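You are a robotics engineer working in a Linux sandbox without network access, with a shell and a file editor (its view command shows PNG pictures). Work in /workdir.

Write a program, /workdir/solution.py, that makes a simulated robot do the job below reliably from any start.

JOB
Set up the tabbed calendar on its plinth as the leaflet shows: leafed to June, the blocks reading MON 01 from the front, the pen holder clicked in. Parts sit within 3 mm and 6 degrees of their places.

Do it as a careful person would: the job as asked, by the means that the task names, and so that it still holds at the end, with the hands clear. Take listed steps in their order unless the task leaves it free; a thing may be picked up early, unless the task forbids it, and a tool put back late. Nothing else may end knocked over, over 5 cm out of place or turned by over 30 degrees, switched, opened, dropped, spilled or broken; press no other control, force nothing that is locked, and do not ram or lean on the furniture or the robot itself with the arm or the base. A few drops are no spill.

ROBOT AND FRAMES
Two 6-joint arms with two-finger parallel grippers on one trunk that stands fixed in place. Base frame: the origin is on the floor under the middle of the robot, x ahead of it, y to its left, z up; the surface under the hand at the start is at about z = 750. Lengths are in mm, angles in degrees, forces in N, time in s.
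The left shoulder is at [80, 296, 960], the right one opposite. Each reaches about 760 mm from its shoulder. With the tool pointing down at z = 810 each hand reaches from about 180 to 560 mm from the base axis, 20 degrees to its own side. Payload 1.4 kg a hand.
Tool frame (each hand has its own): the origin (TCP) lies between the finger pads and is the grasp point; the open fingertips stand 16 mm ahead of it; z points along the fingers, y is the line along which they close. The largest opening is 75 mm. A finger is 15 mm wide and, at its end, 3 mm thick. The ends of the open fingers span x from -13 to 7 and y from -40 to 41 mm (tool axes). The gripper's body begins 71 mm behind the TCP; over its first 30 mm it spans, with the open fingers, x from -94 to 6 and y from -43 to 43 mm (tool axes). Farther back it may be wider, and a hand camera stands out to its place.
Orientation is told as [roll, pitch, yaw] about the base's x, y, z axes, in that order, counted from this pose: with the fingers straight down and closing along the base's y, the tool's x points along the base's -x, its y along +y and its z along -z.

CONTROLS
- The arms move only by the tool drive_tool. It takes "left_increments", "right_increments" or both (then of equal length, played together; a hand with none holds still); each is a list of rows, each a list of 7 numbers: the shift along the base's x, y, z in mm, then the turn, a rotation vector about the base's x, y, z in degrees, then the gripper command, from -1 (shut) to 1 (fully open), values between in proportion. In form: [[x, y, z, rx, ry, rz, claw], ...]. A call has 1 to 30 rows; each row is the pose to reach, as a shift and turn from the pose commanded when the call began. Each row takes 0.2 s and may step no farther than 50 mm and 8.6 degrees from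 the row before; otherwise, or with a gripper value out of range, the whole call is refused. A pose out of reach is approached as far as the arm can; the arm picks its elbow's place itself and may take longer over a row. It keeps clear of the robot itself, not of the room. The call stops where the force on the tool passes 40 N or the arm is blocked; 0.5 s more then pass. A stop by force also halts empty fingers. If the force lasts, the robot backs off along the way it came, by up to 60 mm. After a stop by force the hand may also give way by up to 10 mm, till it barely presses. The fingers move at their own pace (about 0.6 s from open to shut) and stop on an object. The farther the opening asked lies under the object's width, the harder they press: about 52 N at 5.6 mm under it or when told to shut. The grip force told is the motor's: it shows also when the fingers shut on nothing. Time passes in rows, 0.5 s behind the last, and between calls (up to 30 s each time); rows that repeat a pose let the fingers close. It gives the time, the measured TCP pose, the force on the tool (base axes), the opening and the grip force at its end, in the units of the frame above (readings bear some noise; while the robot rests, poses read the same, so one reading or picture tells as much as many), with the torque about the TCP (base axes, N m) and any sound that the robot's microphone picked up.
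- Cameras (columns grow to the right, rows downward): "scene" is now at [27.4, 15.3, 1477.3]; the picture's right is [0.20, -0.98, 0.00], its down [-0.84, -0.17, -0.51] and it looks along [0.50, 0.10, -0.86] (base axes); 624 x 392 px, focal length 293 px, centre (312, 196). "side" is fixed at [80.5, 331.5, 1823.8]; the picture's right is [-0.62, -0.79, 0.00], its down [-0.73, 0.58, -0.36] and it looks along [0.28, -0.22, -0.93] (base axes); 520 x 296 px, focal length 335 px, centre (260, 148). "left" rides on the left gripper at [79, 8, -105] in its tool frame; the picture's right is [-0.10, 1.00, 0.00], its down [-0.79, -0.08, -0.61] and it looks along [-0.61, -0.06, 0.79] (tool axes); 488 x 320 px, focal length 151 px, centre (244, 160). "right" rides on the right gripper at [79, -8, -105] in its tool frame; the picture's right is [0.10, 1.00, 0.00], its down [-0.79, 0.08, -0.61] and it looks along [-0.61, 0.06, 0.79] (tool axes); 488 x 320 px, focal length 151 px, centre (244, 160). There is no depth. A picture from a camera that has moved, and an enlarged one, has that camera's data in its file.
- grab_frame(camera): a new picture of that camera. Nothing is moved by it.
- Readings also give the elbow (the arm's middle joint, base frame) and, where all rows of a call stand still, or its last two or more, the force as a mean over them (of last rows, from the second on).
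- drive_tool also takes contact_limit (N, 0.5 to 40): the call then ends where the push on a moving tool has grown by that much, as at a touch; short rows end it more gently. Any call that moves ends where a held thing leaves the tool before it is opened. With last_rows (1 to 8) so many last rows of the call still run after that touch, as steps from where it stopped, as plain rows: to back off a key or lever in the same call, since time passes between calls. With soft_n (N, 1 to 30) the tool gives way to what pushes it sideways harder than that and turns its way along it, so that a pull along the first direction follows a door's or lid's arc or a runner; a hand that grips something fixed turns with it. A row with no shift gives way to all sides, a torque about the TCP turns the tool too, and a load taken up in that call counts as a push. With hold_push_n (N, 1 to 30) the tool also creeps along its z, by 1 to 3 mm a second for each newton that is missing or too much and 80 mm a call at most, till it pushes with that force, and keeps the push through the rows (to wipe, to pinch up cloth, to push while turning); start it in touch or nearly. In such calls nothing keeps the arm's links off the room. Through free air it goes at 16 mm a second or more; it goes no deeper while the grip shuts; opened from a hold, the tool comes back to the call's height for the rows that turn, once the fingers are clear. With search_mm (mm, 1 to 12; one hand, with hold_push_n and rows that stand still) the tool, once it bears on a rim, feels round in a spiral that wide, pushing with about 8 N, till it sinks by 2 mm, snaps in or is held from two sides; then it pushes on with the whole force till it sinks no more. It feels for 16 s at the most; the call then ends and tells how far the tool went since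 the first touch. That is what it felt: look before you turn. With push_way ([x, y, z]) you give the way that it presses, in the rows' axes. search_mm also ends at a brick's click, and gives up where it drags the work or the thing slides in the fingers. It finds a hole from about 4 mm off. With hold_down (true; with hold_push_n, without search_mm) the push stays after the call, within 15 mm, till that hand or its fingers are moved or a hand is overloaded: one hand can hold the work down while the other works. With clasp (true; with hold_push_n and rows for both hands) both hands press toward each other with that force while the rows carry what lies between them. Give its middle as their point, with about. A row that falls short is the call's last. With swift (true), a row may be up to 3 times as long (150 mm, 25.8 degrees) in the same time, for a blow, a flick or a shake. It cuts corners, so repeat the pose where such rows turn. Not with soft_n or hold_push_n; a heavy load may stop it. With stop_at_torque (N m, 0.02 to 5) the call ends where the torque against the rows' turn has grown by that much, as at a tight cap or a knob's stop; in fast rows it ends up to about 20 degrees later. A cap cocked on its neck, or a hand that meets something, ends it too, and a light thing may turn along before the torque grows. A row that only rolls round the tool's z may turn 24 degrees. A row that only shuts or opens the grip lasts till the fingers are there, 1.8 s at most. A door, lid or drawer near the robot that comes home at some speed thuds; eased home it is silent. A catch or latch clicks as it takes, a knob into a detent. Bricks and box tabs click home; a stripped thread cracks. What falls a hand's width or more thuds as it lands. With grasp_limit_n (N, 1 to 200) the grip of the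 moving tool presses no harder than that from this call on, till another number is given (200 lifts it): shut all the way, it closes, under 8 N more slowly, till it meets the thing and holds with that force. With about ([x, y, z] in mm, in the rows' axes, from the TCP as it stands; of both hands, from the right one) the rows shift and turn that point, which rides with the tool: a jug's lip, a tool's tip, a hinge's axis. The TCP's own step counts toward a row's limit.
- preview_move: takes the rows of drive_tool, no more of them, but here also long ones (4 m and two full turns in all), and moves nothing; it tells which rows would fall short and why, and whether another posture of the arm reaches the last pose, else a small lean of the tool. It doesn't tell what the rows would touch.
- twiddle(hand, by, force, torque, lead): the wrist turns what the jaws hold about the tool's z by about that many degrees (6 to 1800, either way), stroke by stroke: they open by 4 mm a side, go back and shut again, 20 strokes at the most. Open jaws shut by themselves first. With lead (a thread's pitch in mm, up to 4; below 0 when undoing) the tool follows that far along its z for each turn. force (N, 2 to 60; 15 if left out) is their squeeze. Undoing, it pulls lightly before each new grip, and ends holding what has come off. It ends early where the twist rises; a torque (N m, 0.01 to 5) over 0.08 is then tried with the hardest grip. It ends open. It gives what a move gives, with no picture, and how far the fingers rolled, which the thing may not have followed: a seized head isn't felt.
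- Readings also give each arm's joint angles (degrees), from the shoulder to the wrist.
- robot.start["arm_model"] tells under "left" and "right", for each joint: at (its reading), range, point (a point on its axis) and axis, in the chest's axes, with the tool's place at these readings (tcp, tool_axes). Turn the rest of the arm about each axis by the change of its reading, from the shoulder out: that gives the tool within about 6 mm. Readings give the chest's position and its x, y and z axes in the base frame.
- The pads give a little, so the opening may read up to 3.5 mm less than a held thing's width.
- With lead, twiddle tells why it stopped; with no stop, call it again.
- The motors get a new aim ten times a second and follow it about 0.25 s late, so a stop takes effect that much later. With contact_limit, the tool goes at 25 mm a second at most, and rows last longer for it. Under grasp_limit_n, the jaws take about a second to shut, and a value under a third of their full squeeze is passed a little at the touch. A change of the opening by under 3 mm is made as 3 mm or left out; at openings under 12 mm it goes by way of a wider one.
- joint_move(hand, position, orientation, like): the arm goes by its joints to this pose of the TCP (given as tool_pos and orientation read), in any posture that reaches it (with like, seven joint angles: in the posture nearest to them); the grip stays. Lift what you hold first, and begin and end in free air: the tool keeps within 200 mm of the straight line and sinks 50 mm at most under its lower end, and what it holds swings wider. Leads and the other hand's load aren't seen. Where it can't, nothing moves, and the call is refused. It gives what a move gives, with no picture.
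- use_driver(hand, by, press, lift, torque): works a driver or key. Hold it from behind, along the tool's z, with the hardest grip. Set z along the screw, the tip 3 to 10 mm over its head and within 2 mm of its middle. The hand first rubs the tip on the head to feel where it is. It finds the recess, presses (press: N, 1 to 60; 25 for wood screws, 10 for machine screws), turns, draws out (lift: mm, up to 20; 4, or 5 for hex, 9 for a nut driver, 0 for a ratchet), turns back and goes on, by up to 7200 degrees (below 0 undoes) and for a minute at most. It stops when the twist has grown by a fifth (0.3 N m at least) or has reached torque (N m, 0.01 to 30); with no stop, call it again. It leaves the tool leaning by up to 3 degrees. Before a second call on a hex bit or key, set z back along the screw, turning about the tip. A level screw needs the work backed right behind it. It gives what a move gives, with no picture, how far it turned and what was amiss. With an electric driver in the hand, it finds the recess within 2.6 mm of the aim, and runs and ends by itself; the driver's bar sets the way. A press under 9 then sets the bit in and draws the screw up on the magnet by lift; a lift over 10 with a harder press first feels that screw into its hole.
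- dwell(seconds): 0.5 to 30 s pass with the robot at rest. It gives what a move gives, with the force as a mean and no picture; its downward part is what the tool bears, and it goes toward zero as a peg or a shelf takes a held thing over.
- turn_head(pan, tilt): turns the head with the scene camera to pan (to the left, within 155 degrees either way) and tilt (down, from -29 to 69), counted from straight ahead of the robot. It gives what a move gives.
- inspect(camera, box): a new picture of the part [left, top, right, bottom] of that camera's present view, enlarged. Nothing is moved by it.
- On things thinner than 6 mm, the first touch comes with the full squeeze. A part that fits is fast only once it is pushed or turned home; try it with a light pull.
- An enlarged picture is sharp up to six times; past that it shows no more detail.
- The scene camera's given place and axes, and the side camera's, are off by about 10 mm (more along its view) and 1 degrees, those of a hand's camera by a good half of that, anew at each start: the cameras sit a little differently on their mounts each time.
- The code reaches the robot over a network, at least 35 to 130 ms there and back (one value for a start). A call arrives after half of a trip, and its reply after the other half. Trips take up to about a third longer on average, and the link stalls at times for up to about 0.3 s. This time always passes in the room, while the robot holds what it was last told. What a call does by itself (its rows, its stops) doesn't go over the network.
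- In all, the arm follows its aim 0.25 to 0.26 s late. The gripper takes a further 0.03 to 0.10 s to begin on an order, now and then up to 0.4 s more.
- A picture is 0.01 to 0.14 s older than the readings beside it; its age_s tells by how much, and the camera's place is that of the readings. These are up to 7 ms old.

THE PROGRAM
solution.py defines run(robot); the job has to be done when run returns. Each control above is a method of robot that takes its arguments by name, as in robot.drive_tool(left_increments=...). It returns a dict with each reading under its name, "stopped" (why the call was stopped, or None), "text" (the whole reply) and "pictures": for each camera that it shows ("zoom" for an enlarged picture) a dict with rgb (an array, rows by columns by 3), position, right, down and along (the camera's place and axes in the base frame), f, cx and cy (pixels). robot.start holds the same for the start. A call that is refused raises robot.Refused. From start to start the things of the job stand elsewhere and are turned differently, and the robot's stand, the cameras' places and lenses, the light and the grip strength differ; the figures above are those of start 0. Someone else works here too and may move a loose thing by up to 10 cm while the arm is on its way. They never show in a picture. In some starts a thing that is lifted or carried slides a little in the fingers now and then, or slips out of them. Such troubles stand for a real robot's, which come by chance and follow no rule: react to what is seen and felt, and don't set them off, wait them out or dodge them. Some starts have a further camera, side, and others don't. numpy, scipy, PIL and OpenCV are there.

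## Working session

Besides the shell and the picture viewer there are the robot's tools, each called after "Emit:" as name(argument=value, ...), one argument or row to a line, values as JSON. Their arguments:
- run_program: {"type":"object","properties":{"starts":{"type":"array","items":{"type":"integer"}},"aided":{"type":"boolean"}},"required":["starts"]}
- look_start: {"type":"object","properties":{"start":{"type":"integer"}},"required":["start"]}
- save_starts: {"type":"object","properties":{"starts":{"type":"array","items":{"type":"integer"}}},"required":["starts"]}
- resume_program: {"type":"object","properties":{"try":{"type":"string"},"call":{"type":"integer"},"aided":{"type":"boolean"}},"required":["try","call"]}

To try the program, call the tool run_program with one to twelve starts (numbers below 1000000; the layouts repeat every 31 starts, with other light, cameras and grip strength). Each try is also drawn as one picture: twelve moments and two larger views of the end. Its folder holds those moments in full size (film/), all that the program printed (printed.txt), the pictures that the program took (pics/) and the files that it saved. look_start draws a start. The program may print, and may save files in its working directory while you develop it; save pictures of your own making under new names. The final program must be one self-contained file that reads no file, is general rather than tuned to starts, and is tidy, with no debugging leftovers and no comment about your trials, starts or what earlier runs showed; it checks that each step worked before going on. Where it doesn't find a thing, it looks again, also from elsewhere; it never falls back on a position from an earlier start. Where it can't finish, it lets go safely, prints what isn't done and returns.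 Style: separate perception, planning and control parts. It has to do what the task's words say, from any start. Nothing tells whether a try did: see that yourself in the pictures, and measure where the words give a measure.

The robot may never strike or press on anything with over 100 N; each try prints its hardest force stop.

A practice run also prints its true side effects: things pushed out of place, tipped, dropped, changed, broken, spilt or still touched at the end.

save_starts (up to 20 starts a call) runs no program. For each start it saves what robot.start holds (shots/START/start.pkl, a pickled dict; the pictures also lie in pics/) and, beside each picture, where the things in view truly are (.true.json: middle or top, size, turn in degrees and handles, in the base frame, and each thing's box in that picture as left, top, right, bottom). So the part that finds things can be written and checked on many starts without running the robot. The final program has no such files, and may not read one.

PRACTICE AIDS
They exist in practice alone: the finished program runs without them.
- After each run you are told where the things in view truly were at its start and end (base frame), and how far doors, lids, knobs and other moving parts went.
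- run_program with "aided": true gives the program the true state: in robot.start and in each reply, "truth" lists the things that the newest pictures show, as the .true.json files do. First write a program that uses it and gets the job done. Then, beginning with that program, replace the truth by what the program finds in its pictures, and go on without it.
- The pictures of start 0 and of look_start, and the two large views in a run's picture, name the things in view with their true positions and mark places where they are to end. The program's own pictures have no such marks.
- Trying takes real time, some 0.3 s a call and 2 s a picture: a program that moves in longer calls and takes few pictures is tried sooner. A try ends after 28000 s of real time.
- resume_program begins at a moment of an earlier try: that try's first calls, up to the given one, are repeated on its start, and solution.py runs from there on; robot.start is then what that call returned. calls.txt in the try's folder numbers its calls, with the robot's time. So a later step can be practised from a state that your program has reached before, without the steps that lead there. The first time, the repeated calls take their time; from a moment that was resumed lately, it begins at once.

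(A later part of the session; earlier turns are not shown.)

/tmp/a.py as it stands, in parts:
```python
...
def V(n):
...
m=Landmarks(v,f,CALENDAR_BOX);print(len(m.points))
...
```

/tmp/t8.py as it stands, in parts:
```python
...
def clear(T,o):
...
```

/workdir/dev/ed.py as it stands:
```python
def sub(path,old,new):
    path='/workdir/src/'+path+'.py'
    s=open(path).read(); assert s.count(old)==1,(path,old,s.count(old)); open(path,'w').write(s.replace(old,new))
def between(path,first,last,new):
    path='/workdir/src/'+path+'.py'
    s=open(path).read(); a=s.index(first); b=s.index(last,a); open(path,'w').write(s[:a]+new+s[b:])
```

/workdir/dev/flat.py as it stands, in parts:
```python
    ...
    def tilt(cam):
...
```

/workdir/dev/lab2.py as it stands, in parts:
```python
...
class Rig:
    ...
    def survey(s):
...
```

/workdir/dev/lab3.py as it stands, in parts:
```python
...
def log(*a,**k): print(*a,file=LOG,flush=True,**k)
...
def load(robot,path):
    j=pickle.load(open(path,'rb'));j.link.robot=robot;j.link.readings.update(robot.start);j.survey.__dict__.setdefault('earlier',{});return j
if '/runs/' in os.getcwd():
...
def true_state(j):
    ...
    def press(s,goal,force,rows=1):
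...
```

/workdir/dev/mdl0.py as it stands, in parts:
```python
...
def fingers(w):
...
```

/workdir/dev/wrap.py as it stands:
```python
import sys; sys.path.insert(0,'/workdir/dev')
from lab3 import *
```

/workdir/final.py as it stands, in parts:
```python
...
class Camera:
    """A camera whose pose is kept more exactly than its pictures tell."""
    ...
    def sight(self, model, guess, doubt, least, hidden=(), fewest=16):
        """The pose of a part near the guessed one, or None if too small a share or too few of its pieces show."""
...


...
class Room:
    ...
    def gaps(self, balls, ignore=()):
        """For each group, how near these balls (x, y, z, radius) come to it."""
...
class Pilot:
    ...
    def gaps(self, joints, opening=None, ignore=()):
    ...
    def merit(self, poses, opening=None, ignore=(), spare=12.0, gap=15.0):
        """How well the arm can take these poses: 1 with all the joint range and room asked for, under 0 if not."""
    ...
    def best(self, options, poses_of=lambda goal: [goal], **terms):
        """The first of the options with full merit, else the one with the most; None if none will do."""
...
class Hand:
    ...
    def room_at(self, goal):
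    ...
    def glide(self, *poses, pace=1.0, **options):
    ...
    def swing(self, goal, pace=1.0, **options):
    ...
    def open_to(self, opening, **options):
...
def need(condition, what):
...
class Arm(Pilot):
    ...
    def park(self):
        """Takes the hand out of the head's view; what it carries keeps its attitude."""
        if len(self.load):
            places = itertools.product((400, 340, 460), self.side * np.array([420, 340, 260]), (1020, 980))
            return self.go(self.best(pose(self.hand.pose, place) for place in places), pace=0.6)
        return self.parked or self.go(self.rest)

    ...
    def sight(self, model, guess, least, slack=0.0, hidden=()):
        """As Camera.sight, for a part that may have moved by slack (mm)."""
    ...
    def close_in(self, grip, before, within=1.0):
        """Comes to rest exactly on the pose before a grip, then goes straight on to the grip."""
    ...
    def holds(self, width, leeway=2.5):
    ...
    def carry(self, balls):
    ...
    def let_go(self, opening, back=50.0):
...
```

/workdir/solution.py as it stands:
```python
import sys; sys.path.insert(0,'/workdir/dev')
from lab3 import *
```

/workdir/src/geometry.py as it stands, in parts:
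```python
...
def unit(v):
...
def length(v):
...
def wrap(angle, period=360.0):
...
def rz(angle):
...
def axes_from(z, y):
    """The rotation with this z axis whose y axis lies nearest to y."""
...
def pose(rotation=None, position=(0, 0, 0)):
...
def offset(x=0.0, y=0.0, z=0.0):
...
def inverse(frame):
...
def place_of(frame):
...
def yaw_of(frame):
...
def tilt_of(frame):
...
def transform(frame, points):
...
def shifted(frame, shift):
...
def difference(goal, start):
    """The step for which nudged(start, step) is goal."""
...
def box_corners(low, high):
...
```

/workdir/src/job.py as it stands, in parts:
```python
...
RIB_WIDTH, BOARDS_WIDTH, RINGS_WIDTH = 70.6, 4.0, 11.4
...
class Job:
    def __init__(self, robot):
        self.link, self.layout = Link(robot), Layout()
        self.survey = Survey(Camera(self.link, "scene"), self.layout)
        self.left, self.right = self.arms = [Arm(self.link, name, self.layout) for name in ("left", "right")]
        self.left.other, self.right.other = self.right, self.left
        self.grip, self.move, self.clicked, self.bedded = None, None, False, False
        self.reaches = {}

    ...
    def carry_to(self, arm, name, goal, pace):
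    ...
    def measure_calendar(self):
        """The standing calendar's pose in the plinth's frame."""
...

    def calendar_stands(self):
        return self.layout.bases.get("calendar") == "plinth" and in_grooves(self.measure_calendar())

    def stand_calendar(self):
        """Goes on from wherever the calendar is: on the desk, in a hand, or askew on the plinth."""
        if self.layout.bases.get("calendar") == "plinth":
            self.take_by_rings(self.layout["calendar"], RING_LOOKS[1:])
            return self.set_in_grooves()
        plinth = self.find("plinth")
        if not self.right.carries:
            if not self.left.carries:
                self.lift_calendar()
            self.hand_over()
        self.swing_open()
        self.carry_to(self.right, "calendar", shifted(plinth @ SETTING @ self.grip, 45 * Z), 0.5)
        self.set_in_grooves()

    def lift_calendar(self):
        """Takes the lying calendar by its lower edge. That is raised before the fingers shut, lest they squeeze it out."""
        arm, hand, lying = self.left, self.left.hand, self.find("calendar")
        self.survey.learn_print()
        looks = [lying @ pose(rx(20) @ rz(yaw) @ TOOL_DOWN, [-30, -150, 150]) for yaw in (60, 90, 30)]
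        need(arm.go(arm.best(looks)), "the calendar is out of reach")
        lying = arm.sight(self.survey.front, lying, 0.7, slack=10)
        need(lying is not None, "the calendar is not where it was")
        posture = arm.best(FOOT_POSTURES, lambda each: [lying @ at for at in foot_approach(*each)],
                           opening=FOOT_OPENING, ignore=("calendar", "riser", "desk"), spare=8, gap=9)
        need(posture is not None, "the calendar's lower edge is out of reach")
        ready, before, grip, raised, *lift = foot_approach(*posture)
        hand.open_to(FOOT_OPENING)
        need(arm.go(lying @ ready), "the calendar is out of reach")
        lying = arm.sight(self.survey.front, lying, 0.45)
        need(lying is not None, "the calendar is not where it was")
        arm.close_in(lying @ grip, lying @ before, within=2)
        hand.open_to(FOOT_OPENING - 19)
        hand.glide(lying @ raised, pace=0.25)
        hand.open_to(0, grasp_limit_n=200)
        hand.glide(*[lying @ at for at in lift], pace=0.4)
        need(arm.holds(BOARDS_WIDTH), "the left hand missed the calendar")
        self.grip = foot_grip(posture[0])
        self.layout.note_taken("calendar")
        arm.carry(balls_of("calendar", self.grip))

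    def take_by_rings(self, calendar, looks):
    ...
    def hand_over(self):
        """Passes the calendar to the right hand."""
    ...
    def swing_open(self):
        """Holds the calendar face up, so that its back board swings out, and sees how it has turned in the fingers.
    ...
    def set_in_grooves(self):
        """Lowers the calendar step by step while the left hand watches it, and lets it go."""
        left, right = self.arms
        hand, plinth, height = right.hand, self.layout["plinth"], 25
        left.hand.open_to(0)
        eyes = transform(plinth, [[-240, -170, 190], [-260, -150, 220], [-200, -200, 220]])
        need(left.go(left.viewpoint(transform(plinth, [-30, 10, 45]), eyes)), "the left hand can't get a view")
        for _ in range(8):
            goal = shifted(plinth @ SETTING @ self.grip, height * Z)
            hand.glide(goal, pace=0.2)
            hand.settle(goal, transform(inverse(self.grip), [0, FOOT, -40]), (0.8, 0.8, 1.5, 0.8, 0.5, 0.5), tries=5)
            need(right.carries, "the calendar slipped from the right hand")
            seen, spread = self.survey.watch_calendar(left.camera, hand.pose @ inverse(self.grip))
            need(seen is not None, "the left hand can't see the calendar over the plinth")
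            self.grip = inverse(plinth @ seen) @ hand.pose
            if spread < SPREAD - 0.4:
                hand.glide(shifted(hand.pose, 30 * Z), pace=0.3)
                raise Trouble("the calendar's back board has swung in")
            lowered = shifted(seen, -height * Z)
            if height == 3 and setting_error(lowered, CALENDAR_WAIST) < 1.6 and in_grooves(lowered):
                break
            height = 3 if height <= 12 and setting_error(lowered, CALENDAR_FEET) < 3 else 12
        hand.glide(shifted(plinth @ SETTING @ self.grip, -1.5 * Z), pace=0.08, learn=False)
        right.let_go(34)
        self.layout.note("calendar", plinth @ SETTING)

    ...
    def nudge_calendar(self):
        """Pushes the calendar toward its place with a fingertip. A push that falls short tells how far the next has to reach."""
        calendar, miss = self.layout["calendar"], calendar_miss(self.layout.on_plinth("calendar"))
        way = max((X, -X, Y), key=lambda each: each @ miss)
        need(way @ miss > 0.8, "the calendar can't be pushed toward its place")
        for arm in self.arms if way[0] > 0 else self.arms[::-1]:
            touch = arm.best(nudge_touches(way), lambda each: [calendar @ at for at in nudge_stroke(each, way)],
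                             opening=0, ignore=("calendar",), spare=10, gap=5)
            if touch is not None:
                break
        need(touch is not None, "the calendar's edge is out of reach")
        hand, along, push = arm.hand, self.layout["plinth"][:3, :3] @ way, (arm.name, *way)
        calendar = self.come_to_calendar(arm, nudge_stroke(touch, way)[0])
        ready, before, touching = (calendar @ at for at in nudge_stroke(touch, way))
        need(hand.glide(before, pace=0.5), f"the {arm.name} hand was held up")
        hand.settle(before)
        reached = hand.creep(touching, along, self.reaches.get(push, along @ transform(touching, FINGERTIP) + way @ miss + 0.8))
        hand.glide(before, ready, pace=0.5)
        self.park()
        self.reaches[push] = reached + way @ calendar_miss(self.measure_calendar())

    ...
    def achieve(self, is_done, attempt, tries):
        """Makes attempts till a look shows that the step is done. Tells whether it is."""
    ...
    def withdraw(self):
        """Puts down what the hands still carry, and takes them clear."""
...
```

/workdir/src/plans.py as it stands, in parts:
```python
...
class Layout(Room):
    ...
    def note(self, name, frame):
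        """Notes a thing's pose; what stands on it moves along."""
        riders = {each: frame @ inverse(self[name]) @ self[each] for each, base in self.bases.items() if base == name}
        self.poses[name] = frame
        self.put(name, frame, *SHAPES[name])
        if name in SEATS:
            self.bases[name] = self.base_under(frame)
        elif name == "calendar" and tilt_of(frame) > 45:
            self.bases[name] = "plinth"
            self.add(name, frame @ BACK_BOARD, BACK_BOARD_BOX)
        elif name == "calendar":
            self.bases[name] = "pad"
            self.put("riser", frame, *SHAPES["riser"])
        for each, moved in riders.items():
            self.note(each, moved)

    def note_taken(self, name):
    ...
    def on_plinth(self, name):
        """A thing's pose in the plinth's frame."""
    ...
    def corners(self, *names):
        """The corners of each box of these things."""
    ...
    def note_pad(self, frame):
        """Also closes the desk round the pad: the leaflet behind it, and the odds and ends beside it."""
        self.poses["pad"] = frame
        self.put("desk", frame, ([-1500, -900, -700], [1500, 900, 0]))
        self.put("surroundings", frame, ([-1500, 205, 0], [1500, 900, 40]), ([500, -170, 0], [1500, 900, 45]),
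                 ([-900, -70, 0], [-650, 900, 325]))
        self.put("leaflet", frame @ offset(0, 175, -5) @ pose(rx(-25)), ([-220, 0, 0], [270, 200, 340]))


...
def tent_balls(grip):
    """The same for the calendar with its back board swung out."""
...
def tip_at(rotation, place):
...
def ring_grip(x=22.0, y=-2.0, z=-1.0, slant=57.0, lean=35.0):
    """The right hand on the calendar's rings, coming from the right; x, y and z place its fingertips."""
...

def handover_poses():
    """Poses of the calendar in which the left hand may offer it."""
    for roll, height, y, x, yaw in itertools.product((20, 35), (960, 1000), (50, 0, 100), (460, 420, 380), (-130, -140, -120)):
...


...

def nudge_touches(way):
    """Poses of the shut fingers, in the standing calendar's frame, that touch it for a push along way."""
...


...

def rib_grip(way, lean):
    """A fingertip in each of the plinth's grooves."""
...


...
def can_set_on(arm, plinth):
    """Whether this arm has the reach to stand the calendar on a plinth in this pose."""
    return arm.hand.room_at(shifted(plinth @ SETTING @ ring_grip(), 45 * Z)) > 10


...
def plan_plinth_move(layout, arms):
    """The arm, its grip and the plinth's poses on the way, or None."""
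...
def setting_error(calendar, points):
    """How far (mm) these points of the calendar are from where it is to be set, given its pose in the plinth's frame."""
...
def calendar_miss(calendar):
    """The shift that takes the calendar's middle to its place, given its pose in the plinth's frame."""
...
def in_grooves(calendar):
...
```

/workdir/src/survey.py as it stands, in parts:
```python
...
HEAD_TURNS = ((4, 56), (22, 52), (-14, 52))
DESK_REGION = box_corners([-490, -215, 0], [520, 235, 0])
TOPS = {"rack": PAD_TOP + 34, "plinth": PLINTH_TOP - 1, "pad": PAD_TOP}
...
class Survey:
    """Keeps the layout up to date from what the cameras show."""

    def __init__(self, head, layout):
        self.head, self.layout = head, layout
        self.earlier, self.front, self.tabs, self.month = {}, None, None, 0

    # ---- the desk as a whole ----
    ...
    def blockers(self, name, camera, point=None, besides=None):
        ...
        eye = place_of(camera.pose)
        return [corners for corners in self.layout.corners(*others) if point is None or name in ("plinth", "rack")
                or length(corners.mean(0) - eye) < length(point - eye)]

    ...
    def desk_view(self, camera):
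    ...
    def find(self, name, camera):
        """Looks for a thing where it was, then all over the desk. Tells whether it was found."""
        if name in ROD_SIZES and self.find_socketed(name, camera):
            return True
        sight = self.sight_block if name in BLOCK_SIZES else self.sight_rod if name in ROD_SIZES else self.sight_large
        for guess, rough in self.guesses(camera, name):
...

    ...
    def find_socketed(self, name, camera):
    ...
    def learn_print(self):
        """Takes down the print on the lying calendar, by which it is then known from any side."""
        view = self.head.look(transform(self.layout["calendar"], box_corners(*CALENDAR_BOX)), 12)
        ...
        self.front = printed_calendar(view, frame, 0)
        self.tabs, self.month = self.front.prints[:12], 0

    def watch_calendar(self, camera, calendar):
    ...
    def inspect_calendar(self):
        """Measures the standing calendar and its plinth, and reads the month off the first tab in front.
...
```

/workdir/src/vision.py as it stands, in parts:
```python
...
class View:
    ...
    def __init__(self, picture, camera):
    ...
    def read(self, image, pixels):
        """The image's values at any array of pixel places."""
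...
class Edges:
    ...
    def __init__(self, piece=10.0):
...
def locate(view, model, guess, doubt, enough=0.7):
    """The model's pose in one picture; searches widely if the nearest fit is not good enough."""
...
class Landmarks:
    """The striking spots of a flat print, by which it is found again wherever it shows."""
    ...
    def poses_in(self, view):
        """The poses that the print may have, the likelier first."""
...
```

```bash
cd /workdir && cat > /tmp/e.py <<'E'
from ed import *
# --- regions
sub('survey','DESK_REGION = box_corners([-490, -215, 0], [520, 235, 0])','DESK_REGION = box_corners([-490, -215, 0], [590, 295, 0])')
sub('plans','''        self.put("surroundings", frame, ([-1500, 205, 0], [1500, 900, 40]), ([500, -170, 0], [1500, 900, 45]),
                 ([-900, -70, 0], [-650, 900, 325]))''','''        self.put("surroundings", frame, ([-1500, 205, 0], [270, 900, 40]), ([610, -170, 0], [1500, 900, 45]),
                 ([-900, -70, 0], [-650, 900, 325]))''')
# --- the riser stays where the calendar first lay
sub('plans','''            self.bases[name] = "pad"
            self.put("riser", frame, *SHAPES["riser"])
''','''            self.bases[name] = "pad"
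            self.note("riser", self.poses.get("riser", frame))
''')
# --- reach
sub('plans','''    """Whether this arm has the reach to stand the calendar on a plinth in this pose."""
    return arm.hand.room_at(shifted(plinth @ SETTING @ ring_grip(), 45 * Z)) > 10''','''    """Whether this arm has the reach to stand the calendar on a plinth in this pose, even if it sags in the fingers."""
    return arm.hand.room_at(shifted(plinth @ SETTING @ ring_grip(y=3, lean=26), 45 * Z)) > 10''')
sub('plans','''def handover_poses():''','''def foot_overhangs(layout):
    """Whether the calendar lies level, with room for a finger under its lower edge."""
    lying = layout["calendar"]
    finger = np.array([[*transform(lying, [-80, FOOT + 10, -24]), 11]])
    return tilt_of(lying) < 8 and min(layout.gaps(finger, ("calendar",)).values()) > 0


FLAT_OPENING = 26.0
LAYING = offset(y=-12)


def flat_grips():
    """Grips from above on the rings of a calendar that lies flat, with a fingertip on its page."""
    for lean, slant, way in itertools.product((80, 92, 104, 116), (0, -20, 20, -35, 35), (0, 180)):
        low = FLAT_OPENING / 2 * np.sin(np.radians(lean - 90)) + 6 * np.sin(np.radians(abs(slant)))
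        yield ring_grip(0, 0, 1.5 + low, slant, lean) @ pose(rz(way))


def plan_relaying(layout, arms):
    """The arm and the grip with which a fallen calendar can be laid back on its riser, or None."""
    ends = (layout["calendar"], layout["riser"] @ LAYING)
    for arm in arms:
        grip = arm.best(flat_grips(), lambda each: [shifted(end @ each, up * Z) for end in ends for up in (0, 100)],
                        opening=FLAT_OPENING, ignore=("calendar", "riser", "plinth", "desk"), spare=5)
        if grip is not None:
            return arm, grip
    return None


def handover_poses():''')
# --- nudges in four directions
between('plans','def nudge_touches(way):','def rib_grip','''def nudge_touches(way, end):
    """Poses of the shut fingers, in the standing calendar's frame, that touch its front board for a push along way.

    To draw it forward, they reach behind that board at its right end (1) or its left end (-1).
    """
    if way[1] > 0:
        spot, heading, yaws, sides = [0, -150, FRONT_FACE], Y, (0, 15, -15, 30, -30), (1, -1)
    elif way[1] < 0:
        spot, heading, yaws, sides = [end * (HALF_WIDTH - 12), -140, -12], -end * X, (0, 8, -8), [end]
    else:
        spot, heading, yaws, sides = [end * HALF_WIDTH, -122, -1], way, (0, 15, -15, 30, -30), [end]
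    for pitch, yaw, side in itertools.product((25, 35, 45, 55), yaws, sides):
        sine, cosine = np.sin(np.radians(pitch)), np.cos(np.radians(pitch))
        rotation = axes_from(cosine * rz(yaw) @ heading - sine * Z, side * Z)
        yield inverse(STANDING) @ tip_at(rotation, transform(STANDING, spot) - 3 * sine * heading)


def nudge_stroke(touch, way):
    """The hand's poses for such a push: ready, before the touch, and touching."""
    heading = unit((STANDING @ touch)[:3, 2] * [1, 1, 0])
    return [shifted(touch, step @ STANDING[:3, :3]) for step in (40 * Z - 47 * heading - 8 * way, -8 * way, 0 * way)]


''')
sub('job','''        calendar, miss = self.layout["calendar"], calendar_miss(self.layout.on_plinth("calendar"))
        way = max((X, -X, Y), key=lambda each: each @ miss)
        need(way @ miss > 0.8, "the calendar can't be pushed toward its place")
        for arm in self.arms if way[0] > 0 else self.arms[::-1]:
            touch = arm.best(nudge_touches(way), lambda''','''        calendar, standing = self.layout["calendar"], self.layout.on_plinth("calendar")
        miss = calendar_miss(standing)
        way = max((X, -X, Y, -Y), key=lambda each: each @ miss)
        end = -way[0] or np.copysign(1, yaw_of(standing))
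        for arm in self.arms if end < 0 and way[1] <= 0 else self.arms[::-1]:
            touch = arm.best(nudge_touches(way, end), lambda''')
# --- finding a lost calendar
sub('survey','''    def __init__(self, head, layout):
        self.head, self.layout = head, layout
        self.earlier, self.front, self.tabs, self.month = {}, None, None, 0
''','''    def __init__(self, head, arms, layout):
        self.head, self.arms, self.layout = head, arms, layout
        self.earlier, self.landmarks, self.front, self.tabs, self.month = {}, None, None, None, 0
''')
sub('survey','''        return [corners for corners in self.layout.corners(*others) if point is None or name in ("plinth", "rack")
                or length(corners.mean(0) - eye) < length(point - eye)]''','''        loads = [transform(arm.hand.pose, arm.load[:, :3]) for arm in self.arms if arm.carries and camera is not arm.camera]
        return [corners for corners in self.layout.corners(*others) + loads if point is None or name in ("plinth", "rack")
                or length(corners.mean(0) - eye) < length(point - eye)]''')
sub('survey','''        if name in ROD_SIZES and self.find_socketed(name, camera):
            return True
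''','''        if name == "calendar" and self.landmarks is not None:
            return self.find_by_print(camera)
        if name in ROD_SIZES and self.find_socketed(name, camera):
            return True
''')
sub('survey','''        self.tabs, self.month = self.front.prints[:12], 0
''','''        self.tabs, self.landmarks = self.front.prints[:12], Landmarks(view, frame, CALENDAR_BOX)

    def find_by_print(self, camera):
        """Looks all over the desk for the calendar, lying or standing. Tells whether it was found."""
        guesses = [self.layout["calendar"]] * ("calendar" in self.layout.bases)
        for guess in self.landmarks.poses_in(self.desk_view(camera)) + guesses:
            frame = camera.sight(self.front, guess, (8, 8, 8, 3, 3, 3), 0.5)
            if frame is not None:
                self.layout.note("calendar", frame)
                return True
        return False
''')
sub('job','''        self.survey = Survey(Camera(self.link, "scene"), self.layout)
        self.left, self.right = self.arms = [Arm(self.link, name, self.layout) for name in ("left", "right")]
''','''        self.left, self.right = self.arms = [Arm(self.link, name, self.layout) for name in ("left", "right")]
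        self.survey = Survey(Camera(self.link, "scene"), self.arms, self.layout)
''')
between('job','    def calendar_stands(self):','        looks = [lying','''    def calendar_stands(self):
        if any(arm.carries for arm in self.arms):
            return False
        if self.layout.bases.get("calendar") != "plinth" or not self.survey.inspect_calendar():
            self.find("calendar")
        return self.layout.bases["calendar"] == "plinth" and in_grooves(self.measure_calendar())

    def stand_calendar(self):
        """Goes on from wherever the calendar is: on its riser, in a hand, fallen flat, or standing out of the grooves."""
        base = self.layout.bases.get("calendar")
        if self.survey.landmarks is None:
            self.survey.learn_print()
        if base == "pad" and not foot_overhangs(self.layout):
            return self.lay_on_riser()
        self.find("plinth")
        if base == "plinth":
            self.take_by_rings(self.layout["calendar"], RING_LOOKS[1:])
            self.right.hand.glide(shifted(self.right.hand.pose, 35 * Z), pace=0.3)
        else:
            if base == "pad":
                self.lift_calendar()
            if not self.right.carries:
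                self.hand_over()
            self.swing_open()
        self.set_in_grooves()

    def lay_on_riser(self):
        """Takes a calendar that has fallen flat by its rings, and lays it back where its lower edge can be gripped."""
        plan = plan_relaying(self.layout, self.arms)
        need(plan is not None, "the fallen calendar is out of reach")
        arm, grip = plan
        hand, lying, end = arm.hand, self.layout["calendar"], self.layout["riser"] @ LAYING @ grip
        hand.open_to(FLAT_OPENING)
        need(arm.go(shifted(lying @ grip, 90 * Z)), "there is no way to the calendar")
        lying = arm.sight(self.survey.front, lying, 0.45, slack=6)
        need(lying is not None, "the calendar is not where it was")
        arm.close_in(lying @ grip, shifted(lying @ grip, 18 * Z), within=1.5)
        hand.press(shifted(lying @ grip, -4 * Z), -1.5 * Z)
        hand.open_to(0, grasp_limit_n=200)
        hand.glide(shifted(lying @ grip, 100 * Z), pace=0.25)
        need(arm.holds(RINGS_WIDTH), f"the {arm.name} hand missed the calendar's rings")
        self.layout.note_taken("calendar")
        arm.carry(tent_balls(grip))
        self.carry_to(arm, "calendar", shifted(end, 100 * Z), 0.4)
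        hand.glide(shifted(end, 2 * Z), pace=0.2, learn=False)
        arm.let_go(FLAT_OPENING)

    def lift_calendar(self):
        """Takes the lying calendar by its lower edge. That is raised before the fingers shut, lest they squeeze it out."""
        arm, hand, lying = self.left, self.left.hand, self.layout["calendar"]
''')
sub('job','''        hand, plinth, height = right.hand, self.layout["plinth"], 25
        left.hand.open_to(0)
''','''        hand, plinth, height = right.hand, self.layout["plinth"], 25
        above = [shifted(plinth @ SETTING @ self.grip, [-back, 0, 45 - back / 4]) for back in (0, 20, 40)]
        self.carry_to(right, "calendar", right.best(above, spare=1, gap=5), 0.5)
        left.hand.open_to(0)
''')
sub('job','''            lowered = shifted(seen, -height * Z)
            if height == 3 and setting_error(lowered, CALENDAR_WAIST) < 1.6 and in_grooves(lowered):''','''            lowered = shifted(seen, (SETTING[2, 3] - seen[2, 3]) * Z)
            if height == 3 and setting_error(lowered, CALENDAR_WAIST) < 2 and in_grooves(lowered):''')
sub('cell','''            places = itertools.product((400, 340, 460), self.side * np.array([420, 340, 260]), (1020, 980))
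            return self.go(self.best(pose(self.hand.pose, place) for place in places), pace=0.6)''','''            ways = itertools.product((0, 30, -30, 60, -60), (400, 340, 460), self.side * np.array([420, 340, 260]), (1020, 980))
            return self.go(self.best(pose(rz(yaw) @ self.hand.pose[:3, :3], place) for yaw, *place in ways), pace=0.6)''')
sub('cell','''what it carries keeps its attitude."""''','''what it carries keeps its tilt."""''')
E
./py /tmp/e.py && sed -n 60,100p src/geometry.py && cat >> dev/lab3.py <<'E'
if '/runs/' in os.getcwd():
    _watch=Survey.watch_calendar
    def watch_calendar(s,camera,calendar):
        r=_watch(s,camera,calendar);J=type('J',(),dict(link=s.head.link))
        if r[0] is not None: log('## watch',(transform(r[0],CALENDAR_WAIST)-transform(STANDING,CALENDAR_WAIST)).mean(0),round(tilt_of(r[0]),1),'spread',r[1],true_state(J),[t.get('now') for t in s.head.link.readings.get('truth',[]) if t['name']=='back board'])
        return r
    Survey.watch_calendar=watch_calendar
E
python3 - <<'E'
p='/workdir/dev/lab3.py';s=open(p).read()
s=s.replace("j.survey.__dict__.setdefault('earlier',{});return j","j.survey.__dict__.setdefault('landmarks',None);j.survey.arms=j.arms;j.layout.note_pad(j.layout['pad']);return j")
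open(p,'w').write(s)
E
```

```text
def axes_from(z, y):
    """The rotation with this z axis whose y axis lies nearest to y."""
    z = unit(z)
    y = unit(y - z * (z @ y))
    return np.column_stack([np.cross(y, z), y, z])


def pose(rotation=None, position=(0, 0, 0)):
    result = np.eye(4)
    if rotation is not None:
        result[:3, :3] = rotation[:3, :3]
    result[:3, 3] = position
    return result


def offset(x=0.0, y=0.0, z=0.0):
    return pose(None, (x, y, z))


def inverse(frame):
    return pose(frame[:3, :3].T, -frame[:3, :3].T @ frame[:3, 3])


def place_of(frame):
    return frame[:3, 3].copy()


def yaw_of(frame):
    return float(np.degrees(np.arctan2(frame[1, 0], frame[0, 0])))


def tilt_of(frame):
    return angle_between(frame[:3, 2], Z)


def transform(frame, points):
    return np.asarray(points, float) @ frame[:3, :3].T + frame[:3, 3]


def shifted(frame, shift):
    return pose(frame, frame[:3, 3] + shift)
```

```bash
cd /workdir && cat > /tmp/e.py <<'E'
from ed import *
sub('plans','''            self.bases[name] = "pad"
            self.note("riser", self.poses.get("riser", frame))
''','''            self.bases[name] = "pad"
''')
sub('survey','''        """Takes down the print on the lying calendar, by which it is then known from any side."""''','''        """Takes down the print of the calendar on its riser, by which it is then known from any side."""''')
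sub('survey','''Landmarks(view, frame, CALENDAR_BOX)
''','''Landmarks(view, frame, CALENDAR_BOX)
        self.layout.note("riser", frame)
''')
sub('job','''        if self.layout.bases.get("calendar") != "plinth" or not self.survey.inspect_calendar():
            self.find("calendar")
''','''        self.find("calendar")
''')
sub('job','''        self.carry_to(arm, "calendar", shifted(end, 100 * Z), 0.4)
        hand.glide(shifted(end, 2 * Z), pace=0.2, learn=False)
''','''        arrived = arm.go(shifted(end, 100 * Z), 0.4)
        need(arm.carries, f"the calendar slipped from the {arm.name} hand")
        hand.glide(shifted(end if arrived else lying @ grip, 2 * Z), pace=0.2, learn=False)
''')
E
./py /tmp/e.py; cat >> /tmp/a.py <<'E'
for n in (122,124,125):
    v=V(n);g=m.poses_in(V(123))
    for e in g+[j.layout['plinth']@SETTING]:
        t=time.time();f=locate(v,j.survey.front,e,(8,8,8,3,3,3),0.6);print(n,f.support,f.count,difference(inverse(j.layout['plinth'])@f.frame,STANDING),time.time()-t)
E
./py /tmp/a.py | tail -9; cat > /tmp/b.py <<'E'
from lab3 import *
import glob
for d in sorted(glob.glob('/workdir/runs/087*')+glob.glob('/workdir/runs/092*')+glob.glob('/workdir/runs/079*')):
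    f=sorted(glob.glob(f'{d}/state_*.pkl'),key=lambda s:int(s.split('_')[-1][:-4]))[1]
    j=pickle.load(open(f,'rb'));L=j.layout;pad=L['pad'];L.note_pad(pad);P=L['plinth']
    L.note('riser',L['calendar']);s=''
    handy=abs(wrap(yaw_of(P)-yaw_of(pad)))<=8 and can_set_on(j.right,P)
    if not handy:
        p=plan_plinth_move(L,j.arms);s=(p[0].name,len(p[2]),place_of(inverse(pad)@P).round(),place_of(inverse(pad)@p[2][-1]).round(),round(yaw_of(p[2][-1]))) if p else None
        if p: L.note('plinth',p[2][-1])
    ov=foot_overhangs(L)
    fl=[]
    for T in (L['riser']@offset(0,-30,-33),pad@pose(rz(-20),[-150,50,25]),shifted(next(handover_poses()),[0,0,-180])@pose(ry(-20)),L['plinth']@offset(-17,110,7)):
        L.note('calendar',T);p=plan_relaying(L,j.arms);fl.append(p and (p[0].name[0],p[1][:3,2].round(1).tolist()[:2]))
    L.note('calendar',L['plinth']@STANDING);C=L['calendar'];r=[]
    for way,end,arm in ((X,-1,j.left),(-X,1,j.right),(Y,1,j.right),(-Y,-1,j.left),(-Y,1,j.right)):
        r.append(round(max(arm.merit([C@at for at in nudge_stroke(t,way)],opening=0,ignore=('calendar',),spare=10,gap=5) for t in nudge_touches(way,end)),1))
    print(d[18:],place_of(pad)[:2].round(),handy,s,ov,np.array(r),fl)
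E
./py /tmp/b.py 2>/dev/null
```

```text
122 0.8401826484018264 184 [3.3 0.6 0.6 0.1 0.1 0.1] 0.5340549945831299
122 0.2243948263546566 50 [  8.6  55.1 -74.1 -75.3  -2.2  -6.6] 2.9999401569366455
122 0.8401826484018264 184 [3.3 0.6 0.6 0.1 0.1 0.1] 0.4731762409210205
124 0.852017937219731 190 [3.3 0.7 0.6 0.1 0.1 0.1] 0.49902868270874023
124 0.2183695976451495 50 [  8.2  56.8 -80.2 -79.2  -2.6  -6. ] 2.9898524284362793
124 0.852017937219731 190 [3.3 0.7 0.6 0.1 0.1 0.1] 0.4953887462615967
125 0.8565022421524664 191 [3.2 0.7 0.6 0.1 0.1 0.1] 0.5026354789733887
125 0.21409033273265657 47 [  8.4  55.2 -72.6 -74.   -2.2  -6.3] 4.1115498542785645
125 0.8565022421524664 191 [3.2 0.7 0.6 0.1 0.1 0.1] 0.4843306541442871
start21 [443. 115.] True  True [1. 1. 1. 1. 1.] [('l', [0.0, 0.0]), ('l', [0.0, 0.0]), ('l', [0.0, 0.2]), ('l', [0.0, 0.2])]
start24 [501. -52.] True  True [1. 1. 1. 1. 1.] [('l', [0.0, 0.0]), ('l', [0.0, 0.2]), ('l', [0.0, 0.2]), None]
start29 [491. 183.] False ('left', 8, array([-37.,  12.,  18.]), array([60., 25., 18.]), -89) True [1. 1. 1. 1. 1.] [('l', [-0.3, 0.0]), ('l', [-0.3, 0.0]), ('l', [0.0, 0.2]), ('l', [0.0, 0.4])]
start60 [490. 162.] False ('left', 8, array([-36.,  11.,  18.]), array([37.,  5., 18.]), -89) True [1. 1. 1. 1. 1.] [('l', [-0.3, 0.0]), ('l', [-0.3, 0.0]), ('l', [0.0, 0.2]), ('l', [0.0, 0.2])]
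start100 [440.  97.] True  True [1. 1. 1. 1. 1.] [('l', [0.0, 0.0]), ('l', [0.0, 0.0]), ('l', [0.0, 0.2]), ('l', [0.3, 0.2])]
start101 [422. -44.] True  True [1. 1. 1. 1. 1.] [('l', [0.0, 0.0]), ('l', [0.0, 0.0]), ('l', [0.0, 0.2]), ('l', [0.3, 0.4])]
start102 [429.  71.] True  True [1. 1. 1. 1. 1.] [('l', [0.0, 0.0]), ('l', [0.0, 0.0]), ('l', [0.0, 0.2]), ('l', [0.3, 0.2])]
start93 [451. 155.] True  True [1. 1. 1. 1. 1.] [('l', [-0.6, -0.1]), ('l', [-0.6, -0.1]), ('l', [0.0, 0.2]), ('l', [0.0, 0.2])]
start94 [421.  89.] True  True [1. 1. 1. 1. 1.] [('l', [-0.3, -0.2]), ('l', [-0.3, -0.2]), ('l', [0.0, 0.2]), ('l', [0.3, 0.0])]
start95 [423. -51.] False ('right', 15, array([ 7., 43., 18.]), array([37., 25., 18.]), -90) True [1. 1. 1. 1. 1.] [('l', [0.0, 0.0]), ('l', [0.0, 0.0]), ('l', [0.0, 0.2]), ('l', [0.6, 0.4])]
start96 [476.  74.] True  True [1. 1. 1. 1. 1.] [('l', [0.0, 0.2]), ('l', [0.0, 0.2]), ('l', [-0.3, 0.2]), ('l', [0.0, 0.4])]
start97 [431.  -8.] True  True [1. 1. 1. 1. 1.] [('l', [0.0, 0.0]), ('l', [0.0, 0.0]), ('l', [0.0, 0.4]), ('l', [0.3, 0.4])]
start98 [433. 134.] True  True [1. 1. 1. 1. 1.] [('l', [0.0, 0.0]), ('l', [0.0, 0.0]), ('l', [0.0, 0.2]), ('l', [0.0, 0.2])]
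start99 [465.  76.] True  True [1. 1. 1. 1. 1.] [('l', [-0.3, 0.0]), ('l', [-0.3, 0.0]), ('l', [0.0, 0.4]), ('l', [0.0, 0.4])]
start103 [438. 107.] True  True [1. 1. 1. 1. 1.] [('l', [0.0, 0.0]), ('l', [0.0, 0.0]), ('l', [0.0, 0.2]), ('l', [0.3, 0.2])]
start104 [440. 100.] True  True [1. 1. 1. 1. 1.] [('l', [0.0, 0.0]), ('l', [0.0, 0.0]), ('l', [0.0, 0.2]), ('l', [0.0, 0.2])]
start105 [388.  28.] False ('right', 15, array([-21.,  36.,  18.]), array([37., 25., 18.]), -71) True [1. 1. 1. 1. 1.] [('l', [0.0, 0.0]), ('l', [0.0, 0.0]), ('l', [0.0, 0.2]), ('l', [0.3, 0.0])]
start106 [378. -43.] True  True [1. 1. 1. 1. 1.] [('l', [0.0, 0.0]), ('l', [0.0, 0.0]), ('l', [0.0, 0.4]), ('l', [0.6, 0.2])]
start107 [482. 156.] False ('left', 8, array([36., 32., 18.]), array([60., 25., 18.]), -91) True [1. 1. 1. 1. 1.] [('l', [0.0, 0.0]), ('l', [0.0, 0.0]), ('l', [0.0, 0.2]), ('l', [0.0, 0.4])]
start108 [435. -14.] False ('right', 8, array([33., 16., 18.]), array([37., 25., 18.]), -90) True [1. 1. 1. 1. 1.] [('l', [0.0, 0.0]), ('l', [0.0, 0.0]), ('l', [0.0, 0.2]), ('l', [0.6, 0.2])]
start109 [381. 102.] True  True [1. 1. 1. 1. 1.] [('l', [-0.3, -0.2]), ('l', [-0.3, -0.2]), ('l', [0.0, 0.2]), ('l', [0.0, 0.0])]
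start110 [439. -23.] True  True [1. 1. 1. 1. 1.] [('l', [0.0, 0.0]), ('l', [0.0, 0.0]), ('l', [0.0, 0.2]), ('l', [0.6, 0.2])]
start111 [426.  -7.] True  True [1. 1. 1. 1. 1.] [('l', [0.0, 0.0]), ('l', [0.0, 0.0]), ('l', [0.0, 0.4]), ('l', [0.6, 0.2])]
start99 [465.  76.] True  True [1. 1. 1. 1. 1.] [('l', [-0.3, 0.0]), ('l', [-0.3, 0.0]), ('l', [0.0, 0.4]), ('l', [0.3, 0.4])]
```

```bash
cd /workdir && cat >> dev/drops.py <<'E'
def calendar_test(robot,seed=0,path=None,phase=None):
    j=load(robot,path) if path else Job(robot)
    if not path:
        for a in j.arms: a.hand.swing(a.rest)
        j.achieve(j.is_ready,j.get_ready,3);j.achieve(j.plinth_is_handy,j.move_plinth,4)
    rng=np.random.default_rng([seed,int(abs(place_of(j.layout['pad'])[1]))])
    if seed>=0:
        todo=[rng.choice(['left','right']) if phase is None else phase];carry=Job.carry_to
        def carry_to(j,arm,name,goal,pace):
            if arm.name not in todo: return carry(j,arm,name,goal,pace)
            todo.clear();hand=arm.hand
            def follow(path,**o):
                del hand.follow
                k=int(rng.uniform(0,1)*len(path));hand.follow(path[:k+1],learn=False)
                hand.claw=2*(hand.opening+4)/75-1;hand.follow((path[k+1:]+path[-1:]*3)[:3],learn=False);hand.open_to(0);hand.open_to(0)
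                log('## DROPPED calendar',arm.name,k,len(path),'call',j.link.robot._n-1);return False
            hand.follow=follow
            return carry(j,arm,name,goal,pace)
        Job.carry_to=carry_to
    print(j.achieve(j.calendar_stands,j.stand_calendar,6));j.withdraw()
E
cp dev/wrap.py solution.py; echo "import drops
def run(robot): drops.calendar_test(robot,1)" >> solution.py
```

```text
(no output)
```

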